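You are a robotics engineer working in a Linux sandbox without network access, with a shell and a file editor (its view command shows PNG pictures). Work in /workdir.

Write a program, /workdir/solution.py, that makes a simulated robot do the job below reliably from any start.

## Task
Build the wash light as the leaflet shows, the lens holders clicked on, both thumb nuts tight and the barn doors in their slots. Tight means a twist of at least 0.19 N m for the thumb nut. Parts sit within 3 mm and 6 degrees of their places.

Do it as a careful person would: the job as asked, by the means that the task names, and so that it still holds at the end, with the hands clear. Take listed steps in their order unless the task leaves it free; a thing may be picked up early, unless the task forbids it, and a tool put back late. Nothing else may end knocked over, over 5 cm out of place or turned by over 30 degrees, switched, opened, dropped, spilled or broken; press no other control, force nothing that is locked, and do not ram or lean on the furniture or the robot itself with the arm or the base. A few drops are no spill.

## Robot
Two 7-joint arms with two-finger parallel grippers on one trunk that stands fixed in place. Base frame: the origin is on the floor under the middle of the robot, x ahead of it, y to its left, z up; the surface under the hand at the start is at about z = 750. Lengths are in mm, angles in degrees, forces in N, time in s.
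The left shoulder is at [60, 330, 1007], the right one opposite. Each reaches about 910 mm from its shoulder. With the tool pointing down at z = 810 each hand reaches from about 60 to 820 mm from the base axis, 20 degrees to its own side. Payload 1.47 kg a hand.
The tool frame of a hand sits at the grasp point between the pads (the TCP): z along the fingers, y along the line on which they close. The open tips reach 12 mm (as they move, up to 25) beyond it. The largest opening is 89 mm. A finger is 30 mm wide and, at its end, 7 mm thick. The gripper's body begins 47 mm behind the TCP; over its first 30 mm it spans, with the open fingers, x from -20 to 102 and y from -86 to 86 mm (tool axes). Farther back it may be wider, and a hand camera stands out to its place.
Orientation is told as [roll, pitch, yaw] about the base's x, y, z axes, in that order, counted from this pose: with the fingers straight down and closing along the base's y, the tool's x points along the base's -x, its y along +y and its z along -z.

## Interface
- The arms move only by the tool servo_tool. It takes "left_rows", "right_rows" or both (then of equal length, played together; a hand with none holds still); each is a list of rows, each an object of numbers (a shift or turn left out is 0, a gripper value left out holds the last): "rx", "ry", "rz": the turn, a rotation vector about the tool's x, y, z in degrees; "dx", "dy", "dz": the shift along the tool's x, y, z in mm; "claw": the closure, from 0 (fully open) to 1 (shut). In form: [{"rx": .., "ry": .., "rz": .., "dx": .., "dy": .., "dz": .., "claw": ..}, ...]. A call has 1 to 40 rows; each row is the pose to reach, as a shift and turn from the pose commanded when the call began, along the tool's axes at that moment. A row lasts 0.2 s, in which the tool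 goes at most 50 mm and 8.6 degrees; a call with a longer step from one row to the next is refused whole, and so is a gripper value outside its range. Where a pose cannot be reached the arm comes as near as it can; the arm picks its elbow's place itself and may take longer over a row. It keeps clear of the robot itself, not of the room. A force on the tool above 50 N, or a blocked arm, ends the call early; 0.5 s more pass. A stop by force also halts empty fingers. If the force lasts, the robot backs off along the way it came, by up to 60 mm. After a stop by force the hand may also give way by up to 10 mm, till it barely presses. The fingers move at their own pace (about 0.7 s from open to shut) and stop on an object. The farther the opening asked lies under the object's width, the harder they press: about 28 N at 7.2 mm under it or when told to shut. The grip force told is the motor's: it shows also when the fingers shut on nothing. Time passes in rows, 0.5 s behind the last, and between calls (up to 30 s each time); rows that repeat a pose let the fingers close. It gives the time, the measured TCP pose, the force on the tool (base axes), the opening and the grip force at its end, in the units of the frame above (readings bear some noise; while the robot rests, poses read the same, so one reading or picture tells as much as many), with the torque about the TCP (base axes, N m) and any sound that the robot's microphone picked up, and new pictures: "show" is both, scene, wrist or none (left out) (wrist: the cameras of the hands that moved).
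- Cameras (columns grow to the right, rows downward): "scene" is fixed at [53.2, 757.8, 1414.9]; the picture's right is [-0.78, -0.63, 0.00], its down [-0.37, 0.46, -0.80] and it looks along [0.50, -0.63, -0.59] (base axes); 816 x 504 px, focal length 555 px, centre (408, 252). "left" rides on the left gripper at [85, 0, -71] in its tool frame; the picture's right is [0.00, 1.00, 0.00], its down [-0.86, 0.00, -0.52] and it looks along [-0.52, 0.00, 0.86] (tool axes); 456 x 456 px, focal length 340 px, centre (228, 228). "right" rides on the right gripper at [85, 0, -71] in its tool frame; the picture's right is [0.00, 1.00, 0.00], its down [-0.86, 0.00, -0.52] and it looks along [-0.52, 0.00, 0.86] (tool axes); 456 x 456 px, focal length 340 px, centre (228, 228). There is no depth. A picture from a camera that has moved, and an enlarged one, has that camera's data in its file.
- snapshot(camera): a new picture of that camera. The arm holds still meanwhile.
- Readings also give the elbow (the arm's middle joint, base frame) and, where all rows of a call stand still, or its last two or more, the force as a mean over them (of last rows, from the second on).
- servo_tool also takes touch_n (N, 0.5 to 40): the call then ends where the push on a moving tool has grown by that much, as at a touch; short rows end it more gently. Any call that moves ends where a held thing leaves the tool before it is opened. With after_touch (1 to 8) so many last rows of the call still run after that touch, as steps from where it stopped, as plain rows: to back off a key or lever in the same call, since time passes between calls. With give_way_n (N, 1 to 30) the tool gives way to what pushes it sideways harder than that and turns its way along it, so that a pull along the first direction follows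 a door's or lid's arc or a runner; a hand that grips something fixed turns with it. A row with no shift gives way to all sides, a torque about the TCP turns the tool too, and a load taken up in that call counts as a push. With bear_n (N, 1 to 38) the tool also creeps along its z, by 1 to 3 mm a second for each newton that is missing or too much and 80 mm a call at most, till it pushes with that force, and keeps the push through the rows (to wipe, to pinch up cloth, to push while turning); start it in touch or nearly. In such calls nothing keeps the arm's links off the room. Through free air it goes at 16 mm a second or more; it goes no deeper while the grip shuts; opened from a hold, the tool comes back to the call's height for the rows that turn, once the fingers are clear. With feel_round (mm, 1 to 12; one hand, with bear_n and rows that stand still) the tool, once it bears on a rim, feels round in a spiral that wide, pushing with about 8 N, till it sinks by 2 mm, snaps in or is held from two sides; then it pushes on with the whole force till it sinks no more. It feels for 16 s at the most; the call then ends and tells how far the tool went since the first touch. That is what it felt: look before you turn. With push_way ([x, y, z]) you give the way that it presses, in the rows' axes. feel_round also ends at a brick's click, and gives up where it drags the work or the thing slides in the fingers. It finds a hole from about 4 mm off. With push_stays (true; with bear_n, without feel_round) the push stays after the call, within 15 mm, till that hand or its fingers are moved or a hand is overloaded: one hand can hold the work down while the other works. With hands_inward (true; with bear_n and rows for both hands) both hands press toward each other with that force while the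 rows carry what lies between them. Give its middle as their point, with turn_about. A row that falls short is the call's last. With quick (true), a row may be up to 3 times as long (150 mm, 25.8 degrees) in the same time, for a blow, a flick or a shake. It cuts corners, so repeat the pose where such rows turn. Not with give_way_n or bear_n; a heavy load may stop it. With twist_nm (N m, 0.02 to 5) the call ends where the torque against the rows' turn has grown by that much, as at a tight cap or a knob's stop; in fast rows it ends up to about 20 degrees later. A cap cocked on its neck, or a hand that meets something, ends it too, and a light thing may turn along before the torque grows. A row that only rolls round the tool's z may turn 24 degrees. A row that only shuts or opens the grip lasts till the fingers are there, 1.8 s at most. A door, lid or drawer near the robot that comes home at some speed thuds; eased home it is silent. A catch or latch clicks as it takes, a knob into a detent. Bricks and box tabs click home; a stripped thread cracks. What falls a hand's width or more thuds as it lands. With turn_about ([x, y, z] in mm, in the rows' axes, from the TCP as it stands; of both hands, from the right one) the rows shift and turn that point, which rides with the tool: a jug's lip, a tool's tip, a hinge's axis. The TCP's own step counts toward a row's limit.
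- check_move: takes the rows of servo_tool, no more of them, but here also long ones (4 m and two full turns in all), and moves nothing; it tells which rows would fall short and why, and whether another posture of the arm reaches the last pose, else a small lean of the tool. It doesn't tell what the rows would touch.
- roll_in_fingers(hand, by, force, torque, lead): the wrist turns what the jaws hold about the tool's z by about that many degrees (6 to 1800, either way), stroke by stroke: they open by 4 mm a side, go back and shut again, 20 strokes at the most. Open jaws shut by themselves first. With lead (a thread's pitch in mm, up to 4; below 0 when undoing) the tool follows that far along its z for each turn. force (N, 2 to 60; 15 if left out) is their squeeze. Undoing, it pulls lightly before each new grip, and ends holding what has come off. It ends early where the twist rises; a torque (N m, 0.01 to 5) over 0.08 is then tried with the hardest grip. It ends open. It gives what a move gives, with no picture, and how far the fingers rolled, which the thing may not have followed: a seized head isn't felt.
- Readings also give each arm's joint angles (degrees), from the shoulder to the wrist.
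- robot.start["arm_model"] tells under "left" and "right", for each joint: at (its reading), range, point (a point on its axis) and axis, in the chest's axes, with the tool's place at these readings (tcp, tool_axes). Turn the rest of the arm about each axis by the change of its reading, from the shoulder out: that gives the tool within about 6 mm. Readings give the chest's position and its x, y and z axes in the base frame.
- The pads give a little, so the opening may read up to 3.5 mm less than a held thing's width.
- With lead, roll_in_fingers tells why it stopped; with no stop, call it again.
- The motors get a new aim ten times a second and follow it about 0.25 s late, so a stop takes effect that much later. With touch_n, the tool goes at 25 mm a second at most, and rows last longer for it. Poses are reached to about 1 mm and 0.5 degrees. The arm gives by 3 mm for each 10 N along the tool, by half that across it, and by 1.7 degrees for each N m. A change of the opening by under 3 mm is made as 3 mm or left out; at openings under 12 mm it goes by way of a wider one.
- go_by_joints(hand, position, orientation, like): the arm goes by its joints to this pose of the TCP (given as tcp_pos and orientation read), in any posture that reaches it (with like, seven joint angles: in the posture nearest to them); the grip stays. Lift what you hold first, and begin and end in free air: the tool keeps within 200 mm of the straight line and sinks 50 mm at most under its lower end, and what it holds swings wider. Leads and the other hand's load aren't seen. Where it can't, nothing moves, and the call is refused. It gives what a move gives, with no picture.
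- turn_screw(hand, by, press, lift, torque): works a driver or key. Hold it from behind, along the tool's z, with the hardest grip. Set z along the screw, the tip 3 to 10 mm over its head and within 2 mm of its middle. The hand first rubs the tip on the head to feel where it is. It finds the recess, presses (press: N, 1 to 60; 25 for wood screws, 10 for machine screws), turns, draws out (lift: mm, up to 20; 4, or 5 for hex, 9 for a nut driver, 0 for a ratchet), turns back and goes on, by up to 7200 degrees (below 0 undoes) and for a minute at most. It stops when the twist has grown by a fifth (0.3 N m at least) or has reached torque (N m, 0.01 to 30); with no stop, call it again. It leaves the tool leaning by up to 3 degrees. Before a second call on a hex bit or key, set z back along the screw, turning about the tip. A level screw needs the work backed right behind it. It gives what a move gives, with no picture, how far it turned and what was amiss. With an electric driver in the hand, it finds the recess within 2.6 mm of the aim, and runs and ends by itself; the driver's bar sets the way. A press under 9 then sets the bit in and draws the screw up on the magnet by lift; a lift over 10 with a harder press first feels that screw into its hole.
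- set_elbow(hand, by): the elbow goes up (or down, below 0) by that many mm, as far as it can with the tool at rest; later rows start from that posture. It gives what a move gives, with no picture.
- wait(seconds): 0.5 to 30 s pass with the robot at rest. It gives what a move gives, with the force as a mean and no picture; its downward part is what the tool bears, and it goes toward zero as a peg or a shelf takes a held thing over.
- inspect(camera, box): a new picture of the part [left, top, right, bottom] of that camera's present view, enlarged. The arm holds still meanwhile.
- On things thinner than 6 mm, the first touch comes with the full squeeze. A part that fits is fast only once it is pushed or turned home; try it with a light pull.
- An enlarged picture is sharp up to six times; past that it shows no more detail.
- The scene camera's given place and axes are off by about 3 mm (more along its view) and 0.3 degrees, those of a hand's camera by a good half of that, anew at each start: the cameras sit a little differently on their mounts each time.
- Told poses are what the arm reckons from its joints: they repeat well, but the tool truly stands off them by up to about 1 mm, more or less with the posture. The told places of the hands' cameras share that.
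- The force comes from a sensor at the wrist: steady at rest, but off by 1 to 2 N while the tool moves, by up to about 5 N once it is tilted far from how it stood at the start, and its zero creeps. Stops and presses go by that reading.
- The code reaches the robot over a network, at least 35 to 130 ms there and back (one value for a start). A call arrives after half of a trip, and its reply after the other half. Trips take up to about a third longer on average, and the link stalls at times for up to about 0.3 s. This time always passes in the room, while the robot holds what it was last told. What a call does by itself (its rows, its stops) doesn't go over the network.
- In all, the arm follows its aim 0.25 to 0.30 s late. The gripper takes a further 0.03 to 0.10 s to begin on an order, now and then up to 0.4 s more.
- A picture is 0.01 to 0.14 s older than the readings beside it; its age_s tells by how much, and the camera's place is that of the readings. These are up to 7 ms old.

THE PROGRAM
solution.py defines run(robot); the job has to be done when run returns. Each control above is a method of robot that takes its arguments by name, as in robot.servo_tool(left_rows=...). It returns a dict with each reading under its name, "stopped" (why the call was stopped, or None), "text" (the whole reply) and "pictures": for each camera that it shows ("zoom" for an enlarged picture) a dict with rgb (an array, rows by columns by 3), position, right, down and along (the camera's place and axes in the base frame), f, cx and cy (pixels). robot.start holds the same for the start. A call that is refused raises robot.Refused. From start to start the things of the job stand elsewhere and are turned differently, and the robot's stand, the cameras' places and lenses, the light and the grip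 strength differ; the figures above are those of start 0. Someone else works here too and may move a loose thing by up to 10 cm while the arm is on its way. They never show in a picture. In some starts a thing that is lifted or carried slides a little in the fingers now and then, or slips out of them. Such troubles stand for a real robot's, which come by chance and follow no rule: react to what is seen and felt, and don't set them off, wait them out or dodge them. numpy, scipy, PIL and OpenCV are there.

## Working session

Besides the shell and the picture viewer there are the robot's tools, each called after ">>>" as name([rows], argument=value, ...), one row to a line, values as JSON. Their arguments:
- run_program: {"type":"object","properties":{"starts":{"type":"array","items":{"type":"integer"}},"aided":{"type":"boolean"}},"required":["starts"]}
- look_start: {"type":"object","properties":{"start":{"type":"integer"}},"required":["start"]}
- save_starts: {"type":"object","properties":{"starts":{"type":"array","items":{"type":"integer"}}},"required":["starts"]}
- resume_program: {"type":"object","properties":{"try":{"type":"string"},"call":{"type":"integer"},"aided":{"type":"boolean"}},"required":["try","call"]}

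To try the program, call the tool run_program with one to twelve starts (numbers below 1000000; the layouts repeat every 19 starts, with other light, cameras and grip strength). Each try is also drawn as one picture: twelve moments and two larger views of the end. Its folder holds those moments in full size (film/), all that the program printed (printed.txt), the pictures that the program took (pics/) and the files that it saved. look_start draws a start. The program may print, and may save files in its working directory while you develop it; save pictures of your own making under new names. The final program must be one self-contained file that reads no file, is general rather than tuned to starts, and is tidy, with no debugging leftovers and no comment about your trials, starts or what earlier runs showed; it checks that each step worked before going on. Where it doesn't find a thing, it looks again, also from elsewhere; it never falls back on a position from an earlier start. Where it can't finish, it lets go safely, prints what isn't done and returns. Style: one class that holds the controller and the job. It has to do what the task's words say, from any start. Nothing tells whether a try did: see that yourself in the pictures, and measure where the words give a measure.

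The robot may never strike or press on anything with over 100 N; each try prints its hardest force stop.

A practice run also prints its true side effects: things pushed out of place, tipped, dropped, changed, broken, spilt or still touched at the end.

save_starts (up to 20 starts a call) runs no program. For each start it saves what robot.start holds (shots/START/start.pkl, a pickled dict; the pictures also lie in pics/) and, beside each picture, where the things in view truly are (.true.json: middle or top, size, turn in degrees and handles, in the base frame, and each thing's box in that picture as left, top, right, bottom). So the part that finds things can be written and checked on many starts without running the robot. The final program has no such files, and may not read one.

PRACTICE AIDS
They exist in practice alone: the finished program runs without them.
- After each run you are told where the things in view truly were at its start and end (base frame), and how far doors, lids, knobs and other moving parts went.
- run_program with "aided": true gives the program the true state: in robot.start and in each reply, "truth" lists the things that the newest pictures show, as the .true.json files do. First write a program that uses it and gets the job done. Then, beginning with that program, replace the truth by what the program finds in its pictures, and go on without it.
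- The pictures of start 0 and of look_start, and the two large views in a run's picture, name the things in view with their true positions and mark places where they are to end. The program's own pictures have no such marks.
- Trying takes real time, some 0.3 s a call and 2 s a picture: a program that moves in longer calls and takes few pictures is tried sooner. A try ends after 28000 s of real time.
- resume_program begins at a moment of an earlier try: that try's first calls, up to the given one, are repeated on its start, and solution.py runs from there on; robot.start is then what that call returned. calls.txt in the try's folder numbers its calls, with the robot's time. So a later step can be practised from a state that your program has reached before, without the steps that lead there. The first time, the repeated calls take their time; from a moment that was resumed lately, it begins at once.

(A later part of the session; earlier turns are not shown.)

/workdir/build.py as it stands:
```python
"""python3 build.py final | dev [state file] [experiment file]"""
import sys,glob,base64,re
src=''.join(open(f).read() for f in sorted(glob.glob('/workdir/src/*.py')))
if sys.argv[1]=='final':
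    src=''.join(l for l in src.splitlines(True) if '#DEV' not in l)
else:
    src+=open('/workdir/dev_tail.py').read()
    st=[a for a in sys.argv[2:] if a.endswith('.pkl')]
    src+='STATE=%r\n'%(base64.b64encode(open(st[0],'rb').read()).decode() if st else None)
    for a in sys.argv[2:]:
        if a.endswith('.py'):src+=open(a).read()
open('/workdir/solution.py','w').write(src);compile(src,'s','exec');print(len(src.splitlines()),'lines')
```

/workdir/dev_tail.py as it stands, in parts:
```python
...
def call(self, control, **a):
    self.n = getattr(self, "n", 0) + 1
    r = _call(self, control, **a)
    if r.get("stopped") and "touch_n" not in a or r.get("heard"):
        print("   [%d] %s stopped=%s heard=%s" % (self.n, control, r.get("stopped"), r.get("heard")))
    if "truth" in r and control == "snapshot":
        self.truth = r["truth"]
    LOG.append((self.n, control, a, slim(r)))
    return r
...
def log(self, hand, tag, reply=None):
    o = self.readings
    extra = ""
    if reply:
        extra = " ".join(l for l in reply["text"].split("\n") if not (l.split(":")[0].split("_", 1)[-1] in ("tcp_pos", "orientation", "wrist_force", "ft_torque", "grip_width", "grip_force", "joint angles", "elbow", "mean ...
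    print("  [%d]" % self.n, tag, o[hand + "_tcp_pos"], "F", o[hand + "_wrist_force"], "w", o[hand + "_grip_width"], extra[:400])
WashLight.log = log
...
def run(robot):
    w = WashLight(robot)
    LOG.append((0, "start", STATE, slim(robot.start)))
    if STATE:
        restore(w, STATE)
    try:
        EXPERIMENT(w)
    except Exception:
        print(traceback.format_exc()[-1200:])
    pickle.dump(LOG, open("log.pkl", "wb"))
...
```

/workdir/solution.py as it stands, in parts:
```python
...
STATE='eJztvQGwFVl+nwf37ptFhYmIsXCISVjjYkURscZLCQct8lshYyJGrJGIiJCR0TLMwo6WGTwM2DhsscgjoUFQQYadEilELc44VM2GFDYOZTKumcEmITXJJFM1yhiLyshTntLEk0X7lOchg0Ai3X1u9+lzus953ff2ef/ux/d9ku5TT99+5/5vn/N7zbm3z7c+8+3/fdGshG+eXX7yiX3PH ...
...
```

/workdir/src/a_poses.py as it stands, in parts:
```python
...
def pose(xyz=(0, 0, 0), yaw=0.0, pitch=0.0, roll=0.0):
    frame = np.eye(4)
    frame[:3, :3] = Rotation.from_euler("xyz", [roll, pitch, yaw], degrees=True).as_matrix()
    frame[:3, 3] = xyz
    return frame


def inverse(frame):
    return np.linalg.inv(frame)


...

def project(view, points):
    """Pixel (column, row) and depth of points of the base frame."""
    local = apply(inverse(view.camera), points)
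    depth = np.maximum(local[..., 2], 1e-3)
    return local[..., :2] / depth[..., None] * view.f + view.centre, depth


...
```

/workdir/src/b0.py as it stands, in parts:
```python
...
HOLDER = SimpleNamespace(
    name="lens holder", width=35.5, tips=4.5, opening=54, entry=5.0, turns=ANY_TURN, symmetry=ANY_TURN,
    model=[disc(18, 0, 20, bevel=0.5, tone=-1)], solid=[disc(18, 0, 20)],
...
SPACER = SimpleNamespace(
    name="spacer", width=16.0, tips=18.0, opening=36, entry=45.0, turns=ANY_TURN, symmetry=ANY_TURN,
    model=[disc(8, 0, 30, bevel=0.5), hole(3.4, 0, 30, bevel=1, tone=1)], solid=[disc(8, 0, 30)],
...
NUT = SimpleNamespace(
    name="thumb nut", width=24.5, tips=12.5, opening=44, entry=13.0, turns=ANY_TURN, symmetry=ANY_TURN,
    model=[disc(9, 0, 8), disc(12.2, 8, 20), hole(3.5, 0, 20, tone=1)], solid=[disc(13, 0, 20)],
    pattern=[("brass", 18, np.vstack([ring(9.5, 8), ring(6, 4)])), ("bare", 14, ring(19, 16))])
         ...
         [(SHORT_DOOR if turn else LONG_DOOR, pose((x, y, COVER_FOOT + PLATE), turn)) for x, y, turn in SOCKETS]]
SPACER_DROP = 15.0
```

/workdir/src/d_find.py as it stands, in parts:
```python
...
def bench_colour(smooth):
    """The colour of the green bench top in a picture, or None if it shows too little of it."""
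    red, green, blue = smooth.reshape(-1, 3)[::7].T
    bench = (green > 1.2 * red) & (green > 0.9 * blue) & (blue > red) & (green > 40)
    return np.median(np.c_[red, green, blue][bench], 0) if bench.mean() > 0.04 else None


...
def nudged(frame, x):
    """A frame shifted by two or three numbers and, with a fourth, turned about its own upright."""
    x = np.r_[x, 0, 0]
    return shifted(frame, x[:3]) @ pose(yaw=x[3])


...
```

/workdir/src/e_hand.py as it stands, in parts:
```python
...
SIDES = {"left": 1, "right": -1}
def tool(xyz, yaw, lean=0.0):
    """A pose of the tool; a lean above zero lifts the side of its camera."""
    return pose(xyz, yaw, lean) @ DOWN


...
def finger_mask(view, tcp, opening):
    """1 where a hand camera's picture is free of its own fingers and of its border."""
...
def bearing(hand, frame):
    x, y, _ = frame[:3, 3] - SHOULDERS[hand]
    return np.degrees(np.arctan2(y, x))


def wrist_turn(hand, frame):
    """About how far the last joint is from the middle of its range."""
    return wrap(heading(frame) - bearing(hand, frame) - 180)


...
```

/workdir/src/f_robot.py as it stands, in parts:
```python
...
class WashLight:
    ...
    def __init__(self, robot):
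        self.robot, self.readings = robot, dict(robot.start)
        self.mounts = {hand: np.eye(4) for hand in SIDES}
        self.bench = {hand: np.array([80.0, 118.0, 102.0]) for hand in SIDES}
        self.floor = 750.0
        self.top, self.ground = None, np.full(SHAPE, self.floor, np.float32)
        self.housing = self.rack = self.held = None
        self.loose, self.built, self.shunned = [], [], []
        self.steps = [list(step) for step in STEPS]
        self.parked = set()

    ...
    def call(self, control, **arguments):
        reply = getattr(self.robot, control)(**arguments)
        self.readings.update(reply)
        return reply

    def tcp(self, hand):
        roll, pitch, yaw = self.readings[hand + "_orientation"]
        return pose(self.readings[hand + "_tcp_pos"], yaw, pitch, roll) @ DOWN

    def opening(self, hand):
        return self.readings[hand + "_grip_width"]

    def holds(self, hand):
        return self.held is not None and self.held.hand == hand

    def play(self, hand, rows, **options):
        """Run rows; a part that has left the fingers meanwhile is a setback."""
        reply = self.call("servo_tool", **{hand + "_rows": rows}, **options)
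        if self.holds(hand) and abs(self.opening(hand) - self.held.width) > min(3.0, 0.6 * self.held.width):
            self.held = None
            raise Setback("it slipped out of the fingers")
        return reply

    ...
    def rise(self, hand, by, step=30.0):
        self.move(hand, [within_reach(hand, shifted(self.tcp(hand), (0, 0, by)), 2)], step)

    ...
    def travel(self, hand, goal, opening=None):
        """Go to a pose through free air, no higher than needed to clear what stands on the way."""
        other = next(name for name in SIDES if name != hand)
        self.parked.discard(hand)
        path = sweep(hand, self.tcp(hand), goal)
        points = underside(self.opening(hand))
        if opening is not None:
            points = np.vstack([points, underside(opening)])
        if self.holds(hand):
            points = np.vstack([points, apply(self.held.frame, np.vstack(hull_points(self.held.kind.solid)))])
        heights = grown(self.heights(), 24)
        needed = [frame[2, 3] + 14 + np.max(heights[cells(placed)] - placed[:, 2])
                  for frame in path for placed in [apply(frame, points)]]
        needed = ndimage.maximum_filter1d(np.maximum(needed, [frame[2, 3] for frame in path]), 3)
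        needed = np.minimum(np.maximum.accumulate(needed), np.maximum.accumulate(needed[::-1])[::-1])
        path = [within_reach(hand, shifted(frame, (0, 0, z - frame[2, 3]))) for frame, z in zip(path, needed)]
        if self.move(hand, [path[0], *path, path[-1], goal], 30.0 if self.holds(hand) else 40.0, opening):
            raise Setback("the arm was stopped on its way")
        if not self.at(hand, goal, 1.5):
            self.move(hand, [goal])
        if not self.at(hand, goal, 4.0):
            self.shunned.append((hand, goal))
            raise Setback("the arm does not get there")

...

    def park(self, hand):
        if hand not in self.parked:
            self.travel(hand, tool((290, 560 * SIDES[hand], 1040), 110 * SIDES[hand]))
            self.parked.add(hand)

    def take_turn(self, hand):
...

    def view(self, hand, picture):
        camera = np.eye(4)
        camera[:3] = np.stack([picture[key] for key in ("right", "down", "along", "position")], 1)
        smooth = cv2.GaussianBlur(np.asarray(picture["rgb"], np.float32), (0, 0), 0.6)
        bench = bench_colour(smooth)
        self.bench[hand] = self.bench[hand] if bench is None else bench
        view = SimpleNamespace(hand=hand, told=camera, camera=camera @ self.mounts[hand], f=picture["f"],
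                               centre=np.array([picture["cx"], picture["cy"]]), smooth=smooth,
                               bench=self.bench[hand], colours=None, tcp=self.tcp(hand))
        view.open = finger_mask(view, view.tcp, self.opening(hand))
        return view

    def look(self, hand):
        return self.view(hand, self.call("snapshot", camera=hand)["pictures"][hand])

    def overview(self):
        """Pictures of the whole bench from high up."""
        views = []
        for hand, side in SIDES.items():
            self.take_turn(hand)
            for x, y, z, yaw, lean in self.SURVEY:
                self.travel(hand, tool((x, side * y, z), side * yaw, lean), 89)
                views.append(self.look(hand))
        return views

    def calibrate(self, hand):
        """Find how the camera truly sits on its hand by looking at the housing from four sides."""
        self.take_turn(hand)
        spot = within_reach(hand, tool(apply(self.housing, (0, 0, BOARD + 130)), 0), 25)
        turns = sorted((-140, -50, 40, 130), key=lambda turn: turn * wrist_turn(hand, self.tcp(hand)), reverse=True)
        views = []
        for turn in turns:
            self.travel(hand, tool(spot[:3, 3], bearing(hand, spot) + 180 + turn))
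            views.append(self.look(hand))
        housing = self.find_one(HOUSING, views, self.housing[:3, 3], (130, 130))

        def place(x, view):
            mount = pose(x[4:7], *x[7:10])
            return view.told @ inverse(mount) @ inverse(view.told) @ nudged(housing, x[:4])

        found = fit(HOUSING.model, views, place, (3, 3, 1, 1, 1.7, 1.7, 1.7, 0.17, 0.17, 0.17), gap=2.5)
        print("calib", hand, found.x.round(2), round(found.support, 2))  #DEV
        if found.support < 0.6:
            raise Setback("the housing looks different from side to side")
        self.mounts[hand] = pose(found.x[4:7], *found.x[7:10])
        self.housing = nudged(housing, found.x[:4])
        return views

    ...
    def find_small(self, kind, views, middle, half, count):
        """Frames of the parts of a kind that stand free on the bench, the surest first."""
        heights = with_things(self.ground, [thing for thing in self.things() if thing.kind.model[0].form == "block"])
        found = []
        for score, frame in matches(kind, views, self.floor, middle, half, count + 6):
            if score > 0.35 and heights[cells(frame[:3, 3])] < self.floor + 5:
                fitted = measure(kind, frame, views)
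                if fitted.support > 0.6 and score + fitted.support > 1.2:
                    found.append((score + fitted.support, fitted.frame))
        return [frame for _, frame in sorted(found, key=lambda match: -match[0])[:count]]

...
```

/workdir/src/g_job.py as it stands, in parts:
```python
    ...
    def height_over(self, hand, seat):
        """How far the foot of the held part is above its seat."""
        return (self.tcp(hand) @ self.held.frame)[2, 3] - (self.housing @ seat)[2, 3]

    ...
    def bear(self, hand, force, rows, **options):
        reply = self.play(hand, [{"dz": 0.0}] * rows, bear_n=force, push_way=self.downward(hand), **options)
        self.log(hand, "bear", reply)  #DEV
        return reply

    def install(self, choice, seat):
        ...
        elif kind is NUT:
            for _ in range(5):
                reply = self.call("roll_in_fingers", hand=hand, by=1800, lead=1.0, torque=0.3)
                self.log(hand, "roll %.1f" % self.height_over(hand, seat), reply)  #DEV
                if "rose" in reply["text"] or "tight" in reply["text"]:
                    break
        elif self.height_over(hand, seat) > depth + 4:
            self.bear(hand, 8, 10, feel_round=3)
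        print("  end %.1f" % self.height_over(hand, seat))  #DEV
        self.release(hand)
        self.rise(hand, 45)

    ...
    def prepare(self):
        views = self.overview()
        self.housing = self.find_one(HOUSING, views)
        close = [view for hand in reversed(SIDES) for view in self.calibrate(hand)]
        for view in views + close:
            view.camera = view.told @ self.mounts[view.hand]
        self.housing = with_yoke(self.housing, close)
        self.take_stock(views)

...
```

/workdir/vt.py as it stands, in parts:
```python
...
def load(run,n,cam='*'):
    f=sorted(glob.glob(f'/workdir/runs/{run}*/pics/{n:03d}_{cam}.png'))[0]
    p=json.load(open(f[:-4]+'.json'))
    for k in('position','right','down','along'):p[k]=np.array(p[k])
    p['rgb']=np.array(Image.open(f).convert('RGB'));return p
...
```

>>> resume_program(try="011_start19", call=55, aided=true)

```text
start 19: the program ran to its end; ended at 157 s after 274 calls; force stops 0; side effects: none; picture: runs/013_start19/film.png
truly, at the start (base frame, mm): wash light housing middle [483.0, 92.0, 800.0], turned -85.0 degrees; frosted lens middle [355.0, 81.0, 758.0], turned -22.0 degrees; frosted lens middle [397.0, -218.0, 758.0], turned 162.0 degrees; frosted lens middle [670.0, 52.0, 758.0], turned 176.0 degrees; frosted lens middle [454.0, -59.0, 758.0], turned -159.0 degrees; front cover middle [601.0, 320.0, 774.0], turned 94.0 degrees; cover spacer middle [429.0, -125.0, 765.0], turned -96.0 degrees; cover spacer middle [376.0, -158.0, 765.0], turned -136.0 degrees; long barn door middle [685.0, -187.0, 800.0], turned -68.0 degrees; long barn door middle [648.0, -202.0, 800.0], turned -68.0 degrees; short barn door middle [610.0, -217.0, 800.0], turned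 -68.0 degrees; short barn door middle [573.0, -232.0, 800.0], turned -68.0 degrees; lens holder middle [719.0, 335.0, 760.0], turned -72.0 degrees; lens holder middle [499.0, 466.0, 760.0], turned -122.0 degrees; lens holder middle [394.0, 269.0, 760.0], turned 105.0 degrees; lens holder middle [383.0, 430.0, 760.0], turned -67.0 degrees
truly, at the end (base frame, mm): wash light housing middle [483.0, 92.0, 800.0], turned -85.0 degrees; frosted lens middle [355.0, 81.0, 758.0], turned -22.0 degrees; frosted lens middle [397.0, -218.0, 758.0], turned 162.0 degrees; frosted lens middle [670.0, 52.0, 758.0], turned 176.0 degrees; frosted lens middle [454.0, -59.0, 758.0], turned -159.0 degrees; front cover middle [601.0, 320.0, 774.0], turned 94.0 degrees; cover spacer middle [429.0, -125.0, 765.0], turned -96.0 degrees; cover spacer middle [376.0, -158.0, 765.0], turned -136.0 degrees; long barn door middle [685.0, -187.0, 800.0], turned -68.0 degrees; long barn door middle [648.0, -202.0, 800.0], turned -68.0 degrees; short barn door middle [610.0, -217.0, 800.0], turned -68.0 degrees; short barn door middle [573.0, -232.0, 800.0], turned -68.0 degrees; lens holder middle [499.0, 466.0, 760.0], turned -122.0 degrees; lens holder middle [394.0, 269.0, 760.0], turned 105.0 degrees; lens holder middle [446.0, 60.0, 816.0], turned -178.0 degrees; thumb nut middle [394.0, -76.0, 760.0], turned -45.0 degrees
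   [56] servo_tool stopped=None heard=snap
  [56] bear [446.5, 59.9, 832.6] F [-0.7, 1.5, 17.7] w 35.3 heard: snap
  [57] ease [446.4, 60.1, 832.5] F [0.5, -2.8, 1.8] w 35.3 
  [58] open [446.3, 60.1, 832.5] F [-0.1, 0.0, -0.2] w 44.1 
  [59] up2 [446.1, 61.4, 833.6] F [0.2, 0.0, -0.3] w 44.1 
  [60] up2 [445.8, 61.3, 835.6] F [-0.1, -0.2, -0.1] w 44.1 
  [61] up [445.0, 60.9, 925.5] F [-0.1, 0.2, -0.3] w 44.1 
l 780 250  ok  ok  ok  ok  ok  XX  XX  XX  XX 
l 780 300  ok  ok  ok  ok  ok  XX  XX  XX  XX 
l 780 350  ok  ok  ok  ok  ok  XX  XX  XX  XX 
l 780 400  ok  ok  ok  ok  ok  XX  XX  XX  XX 
l 780 450  ok  ok  ok  ok  ok  XX  XX  XX   - 
l 780 500  ok  ok  ok  ok  XX  XX  XX   -   - 
l 780 550  ok  ok  ok  ok  XX  XX  XX   -   - 
l 780 600  ok  ok  ok  XX  XX  XX   -   -   - 
l 780 650  ok  ok  XX  XX   -   -   -   -   - 
l 900 250  ok  ok  ok  ok  ok  XX  XX  XX  XX 
l 900 300  ok  ok  ok  ok  ok  XX  XX  XX  XX 
l 900 350  ok  ok  ok  ok  ok  XX  XX  XX  XX 
l 900 400  ok  ok  ok  ok  ok  XX  XX  XX   - 
l 900 450  ok  ok  ok  ok  ok  XX  XX  XX   - 
l 900 500  ok  ok  ok  ok  XX  XX  XX   -   - 
l 900 550  ok  ok  ok  ok  XX  XX   -   -   - 
l 900 600  ok  ok  ok  XX  XX   -   -   -   - 
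l 900 650  ok  ok  XX  XX   -   -   -   -   - 
r 780 250  ok  ok  ok  ok  ok  ok  ok  ok  ok 
r 780 300  ok  ok  ok  ok  ok  ok  ok  ok  ok 
r 780 350  ok  ok  ok  ok  ok  ok  ok  ok  ok 
r 780 400  ok  ok  ok  ok  ok  ok  ok  ok  XX 
r 780 450  ok  ok  ok  ok  ok  ok  ok  ok   - 
r 780 500  ok  ok  ok  ok  ok  ok  ok   -   - 
r 780 550  ok  ok  ok  ok  ok  ok  XX   -   - 
r 780 600  ok  ok  ok  ok  ok  XX   -   -   - 
r 780 650  ok  ok  ok  ok   -   -   -   -   - 
r 900 250  ok  ok  ok  ok  ok  ok  ok  ok  ok 
r 900 300  ok  ok  ok  ok  ok  ok  ok  ok  ok 
r 900 350  ok  ok  ok  ok  ok  ok  ok  ok  ok 
r 900 400  ok  ok  ok  ok  ok  ok  ok  ok   - 
r 900 450  ok  ok  ok  ok  ok  ok  ok  ok   - 
r 900 500  ok  ok  ok  ok  ok  ok  ok   -   - 
r 900 550  ok  ok  ok  ok  ok  ok   -   -   - 
r 900 600  ok  ok  ok  ok  ok   -   -   -   - 
r 900 650  ok  ok  ok  ok   -   -   -   -   -
```

```bash
cd /workdir; grep -E "^(left|right)" runs/013_start19/reach.txt | grep short | awk 'NR%5==1' | cut -c1-420 | head -16; sed -n 1,3p runs/013_start19/reach.txt; python3 - <<'E'
import pickle
L=pickle.load(open('runs/013_start19/log.pkl','rb'))
for n,c,a,r in L:
    if c!='check_move' and 'left_joint angles' in r:print(n,r['left_joint angles'],r['left_elbow'],r['right_joint angles'],r['right_elbow'])
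print([l for l in L if l[1]=='check_move'][7][3])
L=pickle.load(open('runs/011_start19/log.pkl','rb'))
for n,c,a,r in L:
    if c=='servo_tool' and (n<36 or n>100):print(n,r['left_tcp_pos'],r['left_joint angles'],r['left_elbow'])
print(L[0][3]['arm_model']['left'])
E
```

```text
left 250 -150 780 left hand would fall short: row 11, 12, 13 (row 11: joint 1 at its end (1 is at the shoulder); short by 16.0 mm and 3.0 degrees; another posture of the arm reaches the last pose)
left 300 -200 780 left hand would fall short: row 9, 10, 11, 12, 13 (row 9: joint 1 at its end (1 is at the shoulder); short by 18.0 mm and 3.0 degrees; another posture of the arm reaches the last pose)
left 350 -250 780 left hand would fall short: row 9, 10, 11, 12, 13, 14, 15 (row 9: joint 1 at its end (1 is at the shoulder); short by 25.0 mm and 4.0 degrees; another posture of the arm reaches the last pose)
left 400 -300 780 left hand would fall short: row 8, 9, 10, 11, 12, 13, 14, 15, 16 (row 8: joint 1 at its end (1 is at the shoulder); short by 19.0 mm and 3.0 degrees; another posture of the arm reaches the last pose)
left 500 -150 780 left hand would fall short: row 7, 8, 9, 10 (row 7: joint 1 at its end (1 is at the shoulder); short by 7.0 mm and 1.0 degrees; another posture of the arm reaches the last pose)
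left 600 -50 780 left hand would fall short: row 8, 9 (row 8: joint 1 at its end (1 is at the shoulder); short by 15.0 mm and 2.0 degrees; another posture of the arm reaches the last pose)
left 250 -150 900 left hand would fall short: row 11, 12, 13 (row 11: joint 1 at its end (1 is at the shoulder); short by 16.0 mm and 3.0 degrees; another posture of the arm reaches the last pose)
left 300 -200 900 left hand would fall short: row 9, 10, 11, 12, 13 (row 9: joint 1 at its end (1 is at the shoulder); short by 18.0 mm and 3.0 degrees; another posture of the arm reaches the last pose)
left 350 -250 900 left hand would fall short: row 9, 10, 11, 12, 13, 14, 15 (row 9: joint 1 at its end (1 is at the shoulder); short by 25.0 mm and 4.0 degrees; another posture of the arm reaches the last pose)
left 450 -150 900 left hand would fall short: row 8, 9, 10 (row 8: joint 1 at its end (1 is at the shoulder); short by 19.0 mm and 4.0 degrees; another posture of the arm reaches the last pose)
left 500 -200 900 left hand would fall short: row 7, 8, 9, 10, 11, 12 (row 7: joint 1 at its end (1 is at the shoulder); short by 5.0 mm and 1.0 degrees; another posture of the arm reaches the last pose)
left 650 0 900 left hand would fall short: row 9, 10 (row 9: joint 1 at its end (1 is at the shoulder); short by 11.0 mm and 1.0 degrees; another posture of the arm reaches the last pose)
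left 250 100 780 every row is in reach
left 250 50 780 every row is in reach
left 250 0 780 every row is in reach
0 [156.1, -22.2, -118.6, 125.3, -27.4, 47.2, 45.5] [201.2, 341.9, 1269.1] [40.3, -66.5, -48.7, 128.3, -45.2, 103.4, -67.3] [-109.1, -524.9, 1154.9]
56 [156.2, -22.7, -119.2, 126.0, -28.9, 45.8, 46.2] [204.1, 343.0, 1266.9] [40.3, -66.5, -48.7, 128.3, -45.2, 103.4, -67.3] [-109.1, -524.9, 1154.9]
57 [155.9, -22.9, -118.9, 125.9, -28.9, 45.9, 46.0] [204.1, 344.2, 1266.9] [40.3, -66.5, -48.7, 128.3, -45.2, 103.4, -67.3] [-109.1, -524.9, 1154.9]
58 [155.9, -23.0, -118.9, 125.9, -28.9, 46.0, 46.0] [205.2, 344.1, 1266.9] [40.3, -66.5, -48.7, 128.3, -45.2, 103.4, -67.3] [-109.1, -524.9, 1154.9]
59 [155.5, -22.7, -118.5, 126.1, -28.6, 46.0, 45.8] [202.9, 345.1, 1267.8] [40.3, -66.5, -48.7, 128.3, -45.2, 103.4, -67.3] [-109.1, -524.9, 1154.9]
60 [155.1, -22.4, -118.1, 126.0, -28.3, 46.3, 45.5] [202.0, 345.0, 1267.9] [40.3, -66.5, -48.7, 128.3, -45.2, 103.4, -67.3] [-109.1, -524.9, 1154.9]
61 [140.4, -9.6, -102.7, 121.3, -11.7, 56.7, 34.1] [139.0, 329.1, 1294.1] [40.3, -66.5, -48.7, 128.3, -45.2, 103.4, -67.3] [-108.9, -524.9, 1155.9]
195 [104.8, 33.5, -156.6, 132.3, 12.7, 79.2, -127.6] [48.9, 207.0, 1278.1] [40.3, -66.5, -48.7, 128.3, -45.2, 103.4, -67.3] [-108.9, -525.1, 1155.0]
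196 [104.8, 33.6, -156.6, 132.3, 12.7, 79.2, -127.5] [48.9, 207.0, 1278.1] [86.7, 6.4, -57.9, 119.1, 6.5, 57.9, 25.3] [108.2, -272.0, 1295.1]
{'stopped': None, 'text': 'left hand would fall short: row 9, 10, 11, 12, 13, 14, 15, 16 (row 9: joint 1 at its end (1 is at the shoulder); short by 13.0 mm and 2.0 degrees; another posture of the arm reaches the last pose)', 'left hand would fall short': 'row 9, 10, 11, 12, 13, 14, 15, 16 (row 9: joint 1 at its end (1 is at the shoulder); short by 13.0 mm and 2.0 degrees; another posture of the arm reaches the last pose)', 'truth': [{'name': 'wash light housing', 'centre': [483.0, 92.0, 800.0], 'size': [209.0, 150.0, 101.0], 'yaw': -85.0, 'tilt': 0, 'foot_top_z': [750.0, 851.0]}, {'name': 'frosted lens', 'centre': [355.0, 81.0, 758.0], 'size': [36.0, 36.0, 17.0], 'yaw': -22.0, 'tilt': 0, 'foot_top_z': [750.0, 767.0]}, {'name': 'frosted lens', 'centre': [670.0, 52.0, 758.0], 'size': [36.0, 36.0, 17.0], 'yaw': 176.0, 'tilt': 0, 'foot_top_z': [750.0, 767.0]}, {'name': 'frosted lens', 'centre': [454.0, -59.0, 758.0], 'size': [36.0, 36.0, 17.0], 'yaw': -159.0, 'tilt': 0, 'foot_top_z': [750.0, 767.0]}, {'name': 'front cover', 'centre': [601.0, 320.0, 774.0], 'size': [186.0, 130.0, 48.0], 'yaw': 94.0, 'tilt': 0, 'foot_top_z': [750.0, 798.0]}, {'name': 'cover spacer', 'centre': [429.0, -125.0, 765.0], 'size': [16.0, 16.0, 30.0], 'yaw': -96.0, 'tilt': 0, 'foot_top_z': [750.0, 780.0]}, {'name': 'cover spacer', 'centre': [376.0, -158.0, 765.0], 'size': [16.0, 16.0, 30.0], 'yaw': -136.0, 'tilt': 0, 'foot_top_z': [750.0, 780.0]}, {'name': 'long barn door', 'centre': [685.0, -187.0, 800.0], 'size': [158.0, 5.0, 72.0], 'yaw': -68.0, 'tilt': 2, 'foot_top_z': [764.0, 836.0]}, {'name': 'long barn door', 'centre': [648.0, -202.0, 800.0], 'size': [158.0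, 5.0, 72.0], 'yaw': -68.0, 'tilt': 2, 'foot_top_z': [764.0, 836.0]}, {'name': 'short barn door', 'centre': [610.0, -217.0, 800.0], 'size': [92.0, 5.0, 72.0], 'yaw': -68.0, 'tilt': 0, 'foot_top_z': [764.0, 836.0]}, {'name': 'short barn door', 'centre': [573.0, -232.0, 800.0], 'size': [92.0, 5.0, 72.0], 'yaw': -68.0, 'tilt': 0, 'foot_top_z': [764.0, 836.0]}, {'name': 'lens holder', 'centre': [719.0, 335.0, 760.0], 'size': [36.0, 36.0, 20.0], 'yaw': -72.0, 'tilt': 0, 'foot_top_z': [750.0, 770.0]}, {'name': 'lens holder', 'centre': [499.0, 466.0, 760.0], 'size': [36.0, 36.0, 20.0], 'yaw': -122.0, 'tilt': 0, 'foot_top_z': [750.0, 770.0]}, {'name': 'lens holder', 'centre': [394.0, 269.0, 760.0], 'size': [36.0, 36.0, 20.0], 'yaw': 105.0, 'tilt': 0, 'foot_top_z': [750.0, 770.0]}, {'name': 'lens holder', 'centre': [446.0, 60.0, 816.0], 'size': [36.0, 36.0, 20.0], 'yaw': -178.0, 'tilt': 0, 'foot_top_z': [806.0, 826.0]}, {'name': 'thumb nut', 'centre': [394.0, -76.0, 760.0], 'size': [26.0, 26.0, 20.0], 'yaw': -45.0, 'tilt': 0, 'foot_top_z': [750.0, 770.0]}], 'pictures': {}}
1 [400.7, 232.3, 1066.2] [73.2, -36.0, -41.9, 123.0, -23.2, 85.8, -140.9] [52.9, 475.2, 1267.0]
2 [299.7, 160.4, 1099.9] [71.2, -40.0, -23.2, 126.0, -14.6, 91.3, -117.7] [31.0, 479.8, 1261.9]
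4 [560.0, 171.3, 1099.8] [61.8, 15.0, -53.1, 82.7, 12.1, 88.1, -160.4] [147.0, 256.0, 1282.1]
6 [680.5, 219.6, 1092.3] [53.7, 36.0, -72.0, 74.3, 46.8, 81.4, -50.4] [209.9, 209.9, 1235.0]
7 [699.8, 229.2, 1090.1] [57.9, 40.1, -78.1, 76.9, 49.1, 75.2, -30.8] [207.8, 190.9, 1224.2]
9 [600.1, 360.7, 1099.5] [43.5, 23.6, -62.7, 77.2, 20.9, 91.4, -136.8] [192.9, 267.9, 1266.0]
11 [329.7, 329.0, 1100.0] [51.9, -50.1, -29.5, 127.8, -22.2, 97.6, -80.9] [-39.9, 500.0, 1229.8]
13 [289.9, 559.9, 1040.9] [29.5, -56.5, -47.4, 129.6, -38.1, 94.6, -75.2] [-117.0, 474.0, 1198.0]
14 [290.0, 559.8, 1041.2] [29.4, -56.5, -47.4, 129.6, -38.1, 94.6, -75.2] [-117.0, 474.0, 1198.0]
15 [290.0, 559.8, 1041.2] [29.4, -56.5, -47.4, 129.6, -38.1, 94.6, -75.2] [-117.0, 474.0, 1198.0]
17 [290.0, 559.9, 1041.2] [29.4, -56.5, -47.4, 129.6, -38.1, 94.6, -75.2] [-117.0, 474.0, 1198.0]
19 [290.2, 560.1, 1041.0] [29.5, -56.5, -47.4, 129.6, -38.1, 94.6, -75.2] [-117.0, 474.0, 1198.0]
20 [290.2, 560.1, 1041.0] [29.5, -56.5, -47.4, 129.6, -38.1, 94.6, -75.2] [-117.0, 474.0, 1198.0]
22 [290.2, 560.0, 1041.0] [29.4, -56.5, -47.4, 129.6, -38.1, 94.6, -75.3] [-117.0, 474.0, 1198.0]
24 [290.2, 560.0, 1041.0] [29.4, -56.5, -47.4, 129.6, -38.1, 94.6, -75.3] [-117.0, 474.0, 1198.0]
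26 [290.2, 560.1, 1041.0] [29.4, -56.5, -47.4, 129.6, -38.1, 94.6, -75.3] [-117.0, 474.0, 1198.0]
28 [290.2, 560.1, 1041.0] [29.4, -56.5, -47.4, 129.6, -38.1, 94.6, -75.3] [-117.0, 474.0, 1198.0]
30 [290.2, 560.1, 1041.0] [29.4, -56.5, -47.4, 129.6, -38.1, 94.5, -75.3] [-117.0, 474.0, 1198.0]
32 [290.2, 560.1, 1041.0] [29.4, -56.5, -47.4, 129.6, -38.1, 94.5, -75.3] [-117.0, 474.0, 1198.0]
34 [290.3, 560.1, 1041.0] [29.4, -56.4, -47.4, 129.6, -38.1, 94.5, -75.3] [-117.0, 473.9, 1199.0]
35 [290.2, 560.0, 1041.0] [29.4, -56.4, -47.4, 129.6, -38.1, 94.5, -75.3] [-117.0, 473.9, 1199.0]
101 [499.4, 122.7, 834.2] [136.4, -44.8, -102.8, 120.0, -52.2, 60.4, 21.1] [251.0, 441.2, 1206.9]
102 [496.8, 124.6, 868.2] [133.2, -42.6, -97.7, 119.0, -48.1, 64.3, 19.1] [237.0, 443.0, 1218.0]
104 [456.4, -110.4, 855.0] [175.5, -72.9, -92.2, 89.6, -72.5, 88.1, 40.9] [344.2, 300.0, 1091.0]
105 [456.6, -109.7, 855.2] [175.5, -72.8, -92.3, 89.6, -72.5, 88.1, 40.9] [344.1, 300.1, 1092.0]
{'at': [73.25, -36.0, -41.93, 122.96, -23.25, 85.85, -140.93], 'range': [[-175.0, 175.0], [-116.0, 118.0], [-175.0, 175.0], [-3.0, 181.0], [-175.0, 175.0], [-95.0, 178.0], [-175.0, 175.0]], 'point': [[60.0, 330.0, 0.0], [60.0, 330.0, 0.0], [10.4, 494.9, 237.0], [53.1, 474.8, 260.0], [341.6, 280.0, 306.0], [341.6, 280.0, 306.0], [400.6, 232.2, 208.9]], 'axis': [[0.0, 0.0, -1.0], [0.9576, 0.2881, 0.0], [0.1694, -0.5629, -0.809], [0.5567, 0.732, -0.3928], [-0.7745, 0.6283, 0.0732], [0.6301, 0.7765, 0.001], [0.0, -0.0012, 1.0]], 'slides': [False, False, False, False, False, False, False], 'tcp': [400.6, 232.4, 59.1], 'tool_axes': [[-1.0, -0.0003, 0.0], [-0.0003, 1.0, 0.0012], [0.0, 0.0012, -1.0]]}
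```

```bash
cd /workdir; python3 - <<'E'
import re
p='src/f_robot.py';s=open(p).read()
s=s.replace('''        self.mounts = {hand: np.eye(4) for hand in SIDES}
''','''        self.mounts = {hand: inverse(self.tcp(hand)) @ camera_of(robot.start["pictures"][hand]) for hand in SIDES}
''')
old=s[s.index('    def view(self, hand, picture):'):s.index('    def overview(self):')]
new='''    def look(self, hand):
        """A picture of a hand's camera, taken when the arm has come to rest."""
        picture = self.play(hand, [{"dz": 0.0}], show="wrist")["pictures"][hand]
        smooth = cv2.GaussianBlur(np.asarray(picture["rgb"], np.float32), (0, 0), 0.6)
        bench = bench_colour(smooth)
        self.bench[hand] = self.bench[hand] if bench is None else bench
        view = SimpleNamespace(hand=hand, tcp=self.tcp(hand), camera=self.tcp(hand) @ self.mounts[hand],
                               f=picture["f"], centre=np.array([picture["cx"], picture["cy"]]), smooth=smooth,
                               bench=self.bench[hand], colours=None)
        view.open = finger_mask(view, view.tcp, self.opening(hand))
        return view

'''
s=s.replace(old,new)
s=s.replace('''            mount = pose(x[4:7], *x[7:10])
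            return view.told @ inverse(mount) @ inverse(view.told) @ nudged(housing, x[:4])
''','''            return view.camera @ inverse(view.camera @ pose(x[4:7], *x[7:10])) @ nudged(housing, x[:4])
''')
s=s.replace("(3, 3, 1, 1, 1.7, 1.7, 1.7, 0.17, 0.17, 0.17)","(3, 3, 1, 1, 2.2, 2.2, 2.2, 0.17, 0.17, 0.17)")
s=s.replace("self.mounts[hand] = pose(found.x[4:7], *found.x[7:10])","self.mounts[hand] = self.mounts[hand] @ pose(found.x[4:7], *found.x[7:10])")
s=s.replace('''    def park(self, hand):
        if hand not in self.parked:
            self.travel(hand, tool((290, 560 * SIDES[hand], 1040), 110 * SIDES[hand]))
            self.parked.add(hand)
''','''    def straighten(self, hand):
        """Bring the elbow back over the line from the shoulder to the hand, far from the joints' ends."""
        joints, side = self.readings[hand + "_joint angles"], SIDES[hand]
        if max(abs(joints[2]), abs(joints[4])) < 35:
            return
        here = self.tcp(hand)
        if here[2, 3] < self.floor + 215:
            self.rise(hand, self.floor + 220 - here[2, 3], 40.0)
        here = self.tcp(hand)
        like = [-side * bearing(hand, here), 10.0, 0.0, joints[3], 0.0, 70.0, side * wrist_turn(hand, here)]
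        self.call("go_by_joints", hand=hand, position=list(self.readings[hand + "_tcp_pos"]),
                  orientation=list(self.readings[hand + "_orientation"]), like=[float(angle) for angle in like])
        print("  straighten", joints, self.readings[hand + "_joint angles"])  #DEV

    def park(self, hand):
        if hand not in self.parked:
            self.travel(hand, tool((290, 560 * SIDES[hand], 1040), 110 * SIDES[hand]))
            self.parked.add(hand)
''')
s=s.replace('''        self.parked.discard(hand)
        path = sweep''','''        self.parked.discard(hand)
        if not self.holds(hand):
            self.straighten(hand)
        path = sweep''')
s=s.replace('''        other = next(name for name in SIDES if name != hand)
        self.parked.discard''','''        self.parked.discard''')
s=s.replace("if fitted.support > 0.6 and score + fitted.support > 1.2:","if fitted.support > 0.45 and score + fitted.support > 1.05:")
open(p,'w').write(s)
p='src/a_poses.py';s=open(p).read()
s=s.replace('''def project(view''','''def camera_of(picture):
    camera = np.eye(4)
    camera[:3] = np.stack([picture[key] for key in ("right", "down", "along", "position")], 1)
    return camera


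def project(view''')
open(p,'w').write(s)
p='src/g_job.py';s=open(p).read()
s=s.replace("view.camera = view.told @ self.mounts[view.hand]","view.camera = view.tcp @ self.mounts[view.hand]")
s=s.replace('''        print("  end %.1f" % self.height_over(hand, seat))  #DEV
''','''        if kind is not NUT:
            self.bear(hand, 1.5, 6, give_way_n=1)
        print("  end %.1f" % self.height_over(hand, seat))  #DEV
''')
s=s.replace("self.rise(hand, 45)","self.rise(hand, 45, 10.0)")
open(p,'w').write(s)
p='src/b0.py';s=open(p).read()
s=s.replace("width=35.5, tips=4.5","width=35.5, tips=6.5").replace("width=16.0, tips=18.0","width=16.0, tips=20.0").replace("SPACER_DROP = 15.0","SPACER_DROP = 12.0")
open(p,'w').write(s)
s=open('dev_tail.py').read()
s=s.replace('''    if "truth" in r and control == "snapshot":
        self.truth = r["truth"]
''','')
s=s.replace('''    w = WashLight(robot)
''','''    if STATE and not robot.start.get("pictures", {}).get("left") or STATE and not robot.start["pictures"].get("right"):
        robot.start["pictures"] = {h: dict(right=[1, 0, 0], down=[0, 1, 0], along=[0, 0, 1], position=[0, 0, 0]) for h in SIDES}
    w = WashLight(robot)
''')
s=s.replace('''"w", o[hand + "_grip_width"], extra''','''"w", o[hand + "_grip_width"], "j", np.round(o[hand + "_joint angles"]).astype(int), extra''')
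open('dev_tail.py','w').write(s)
E
python3 build.py dev
```

```text
1138 lines
```

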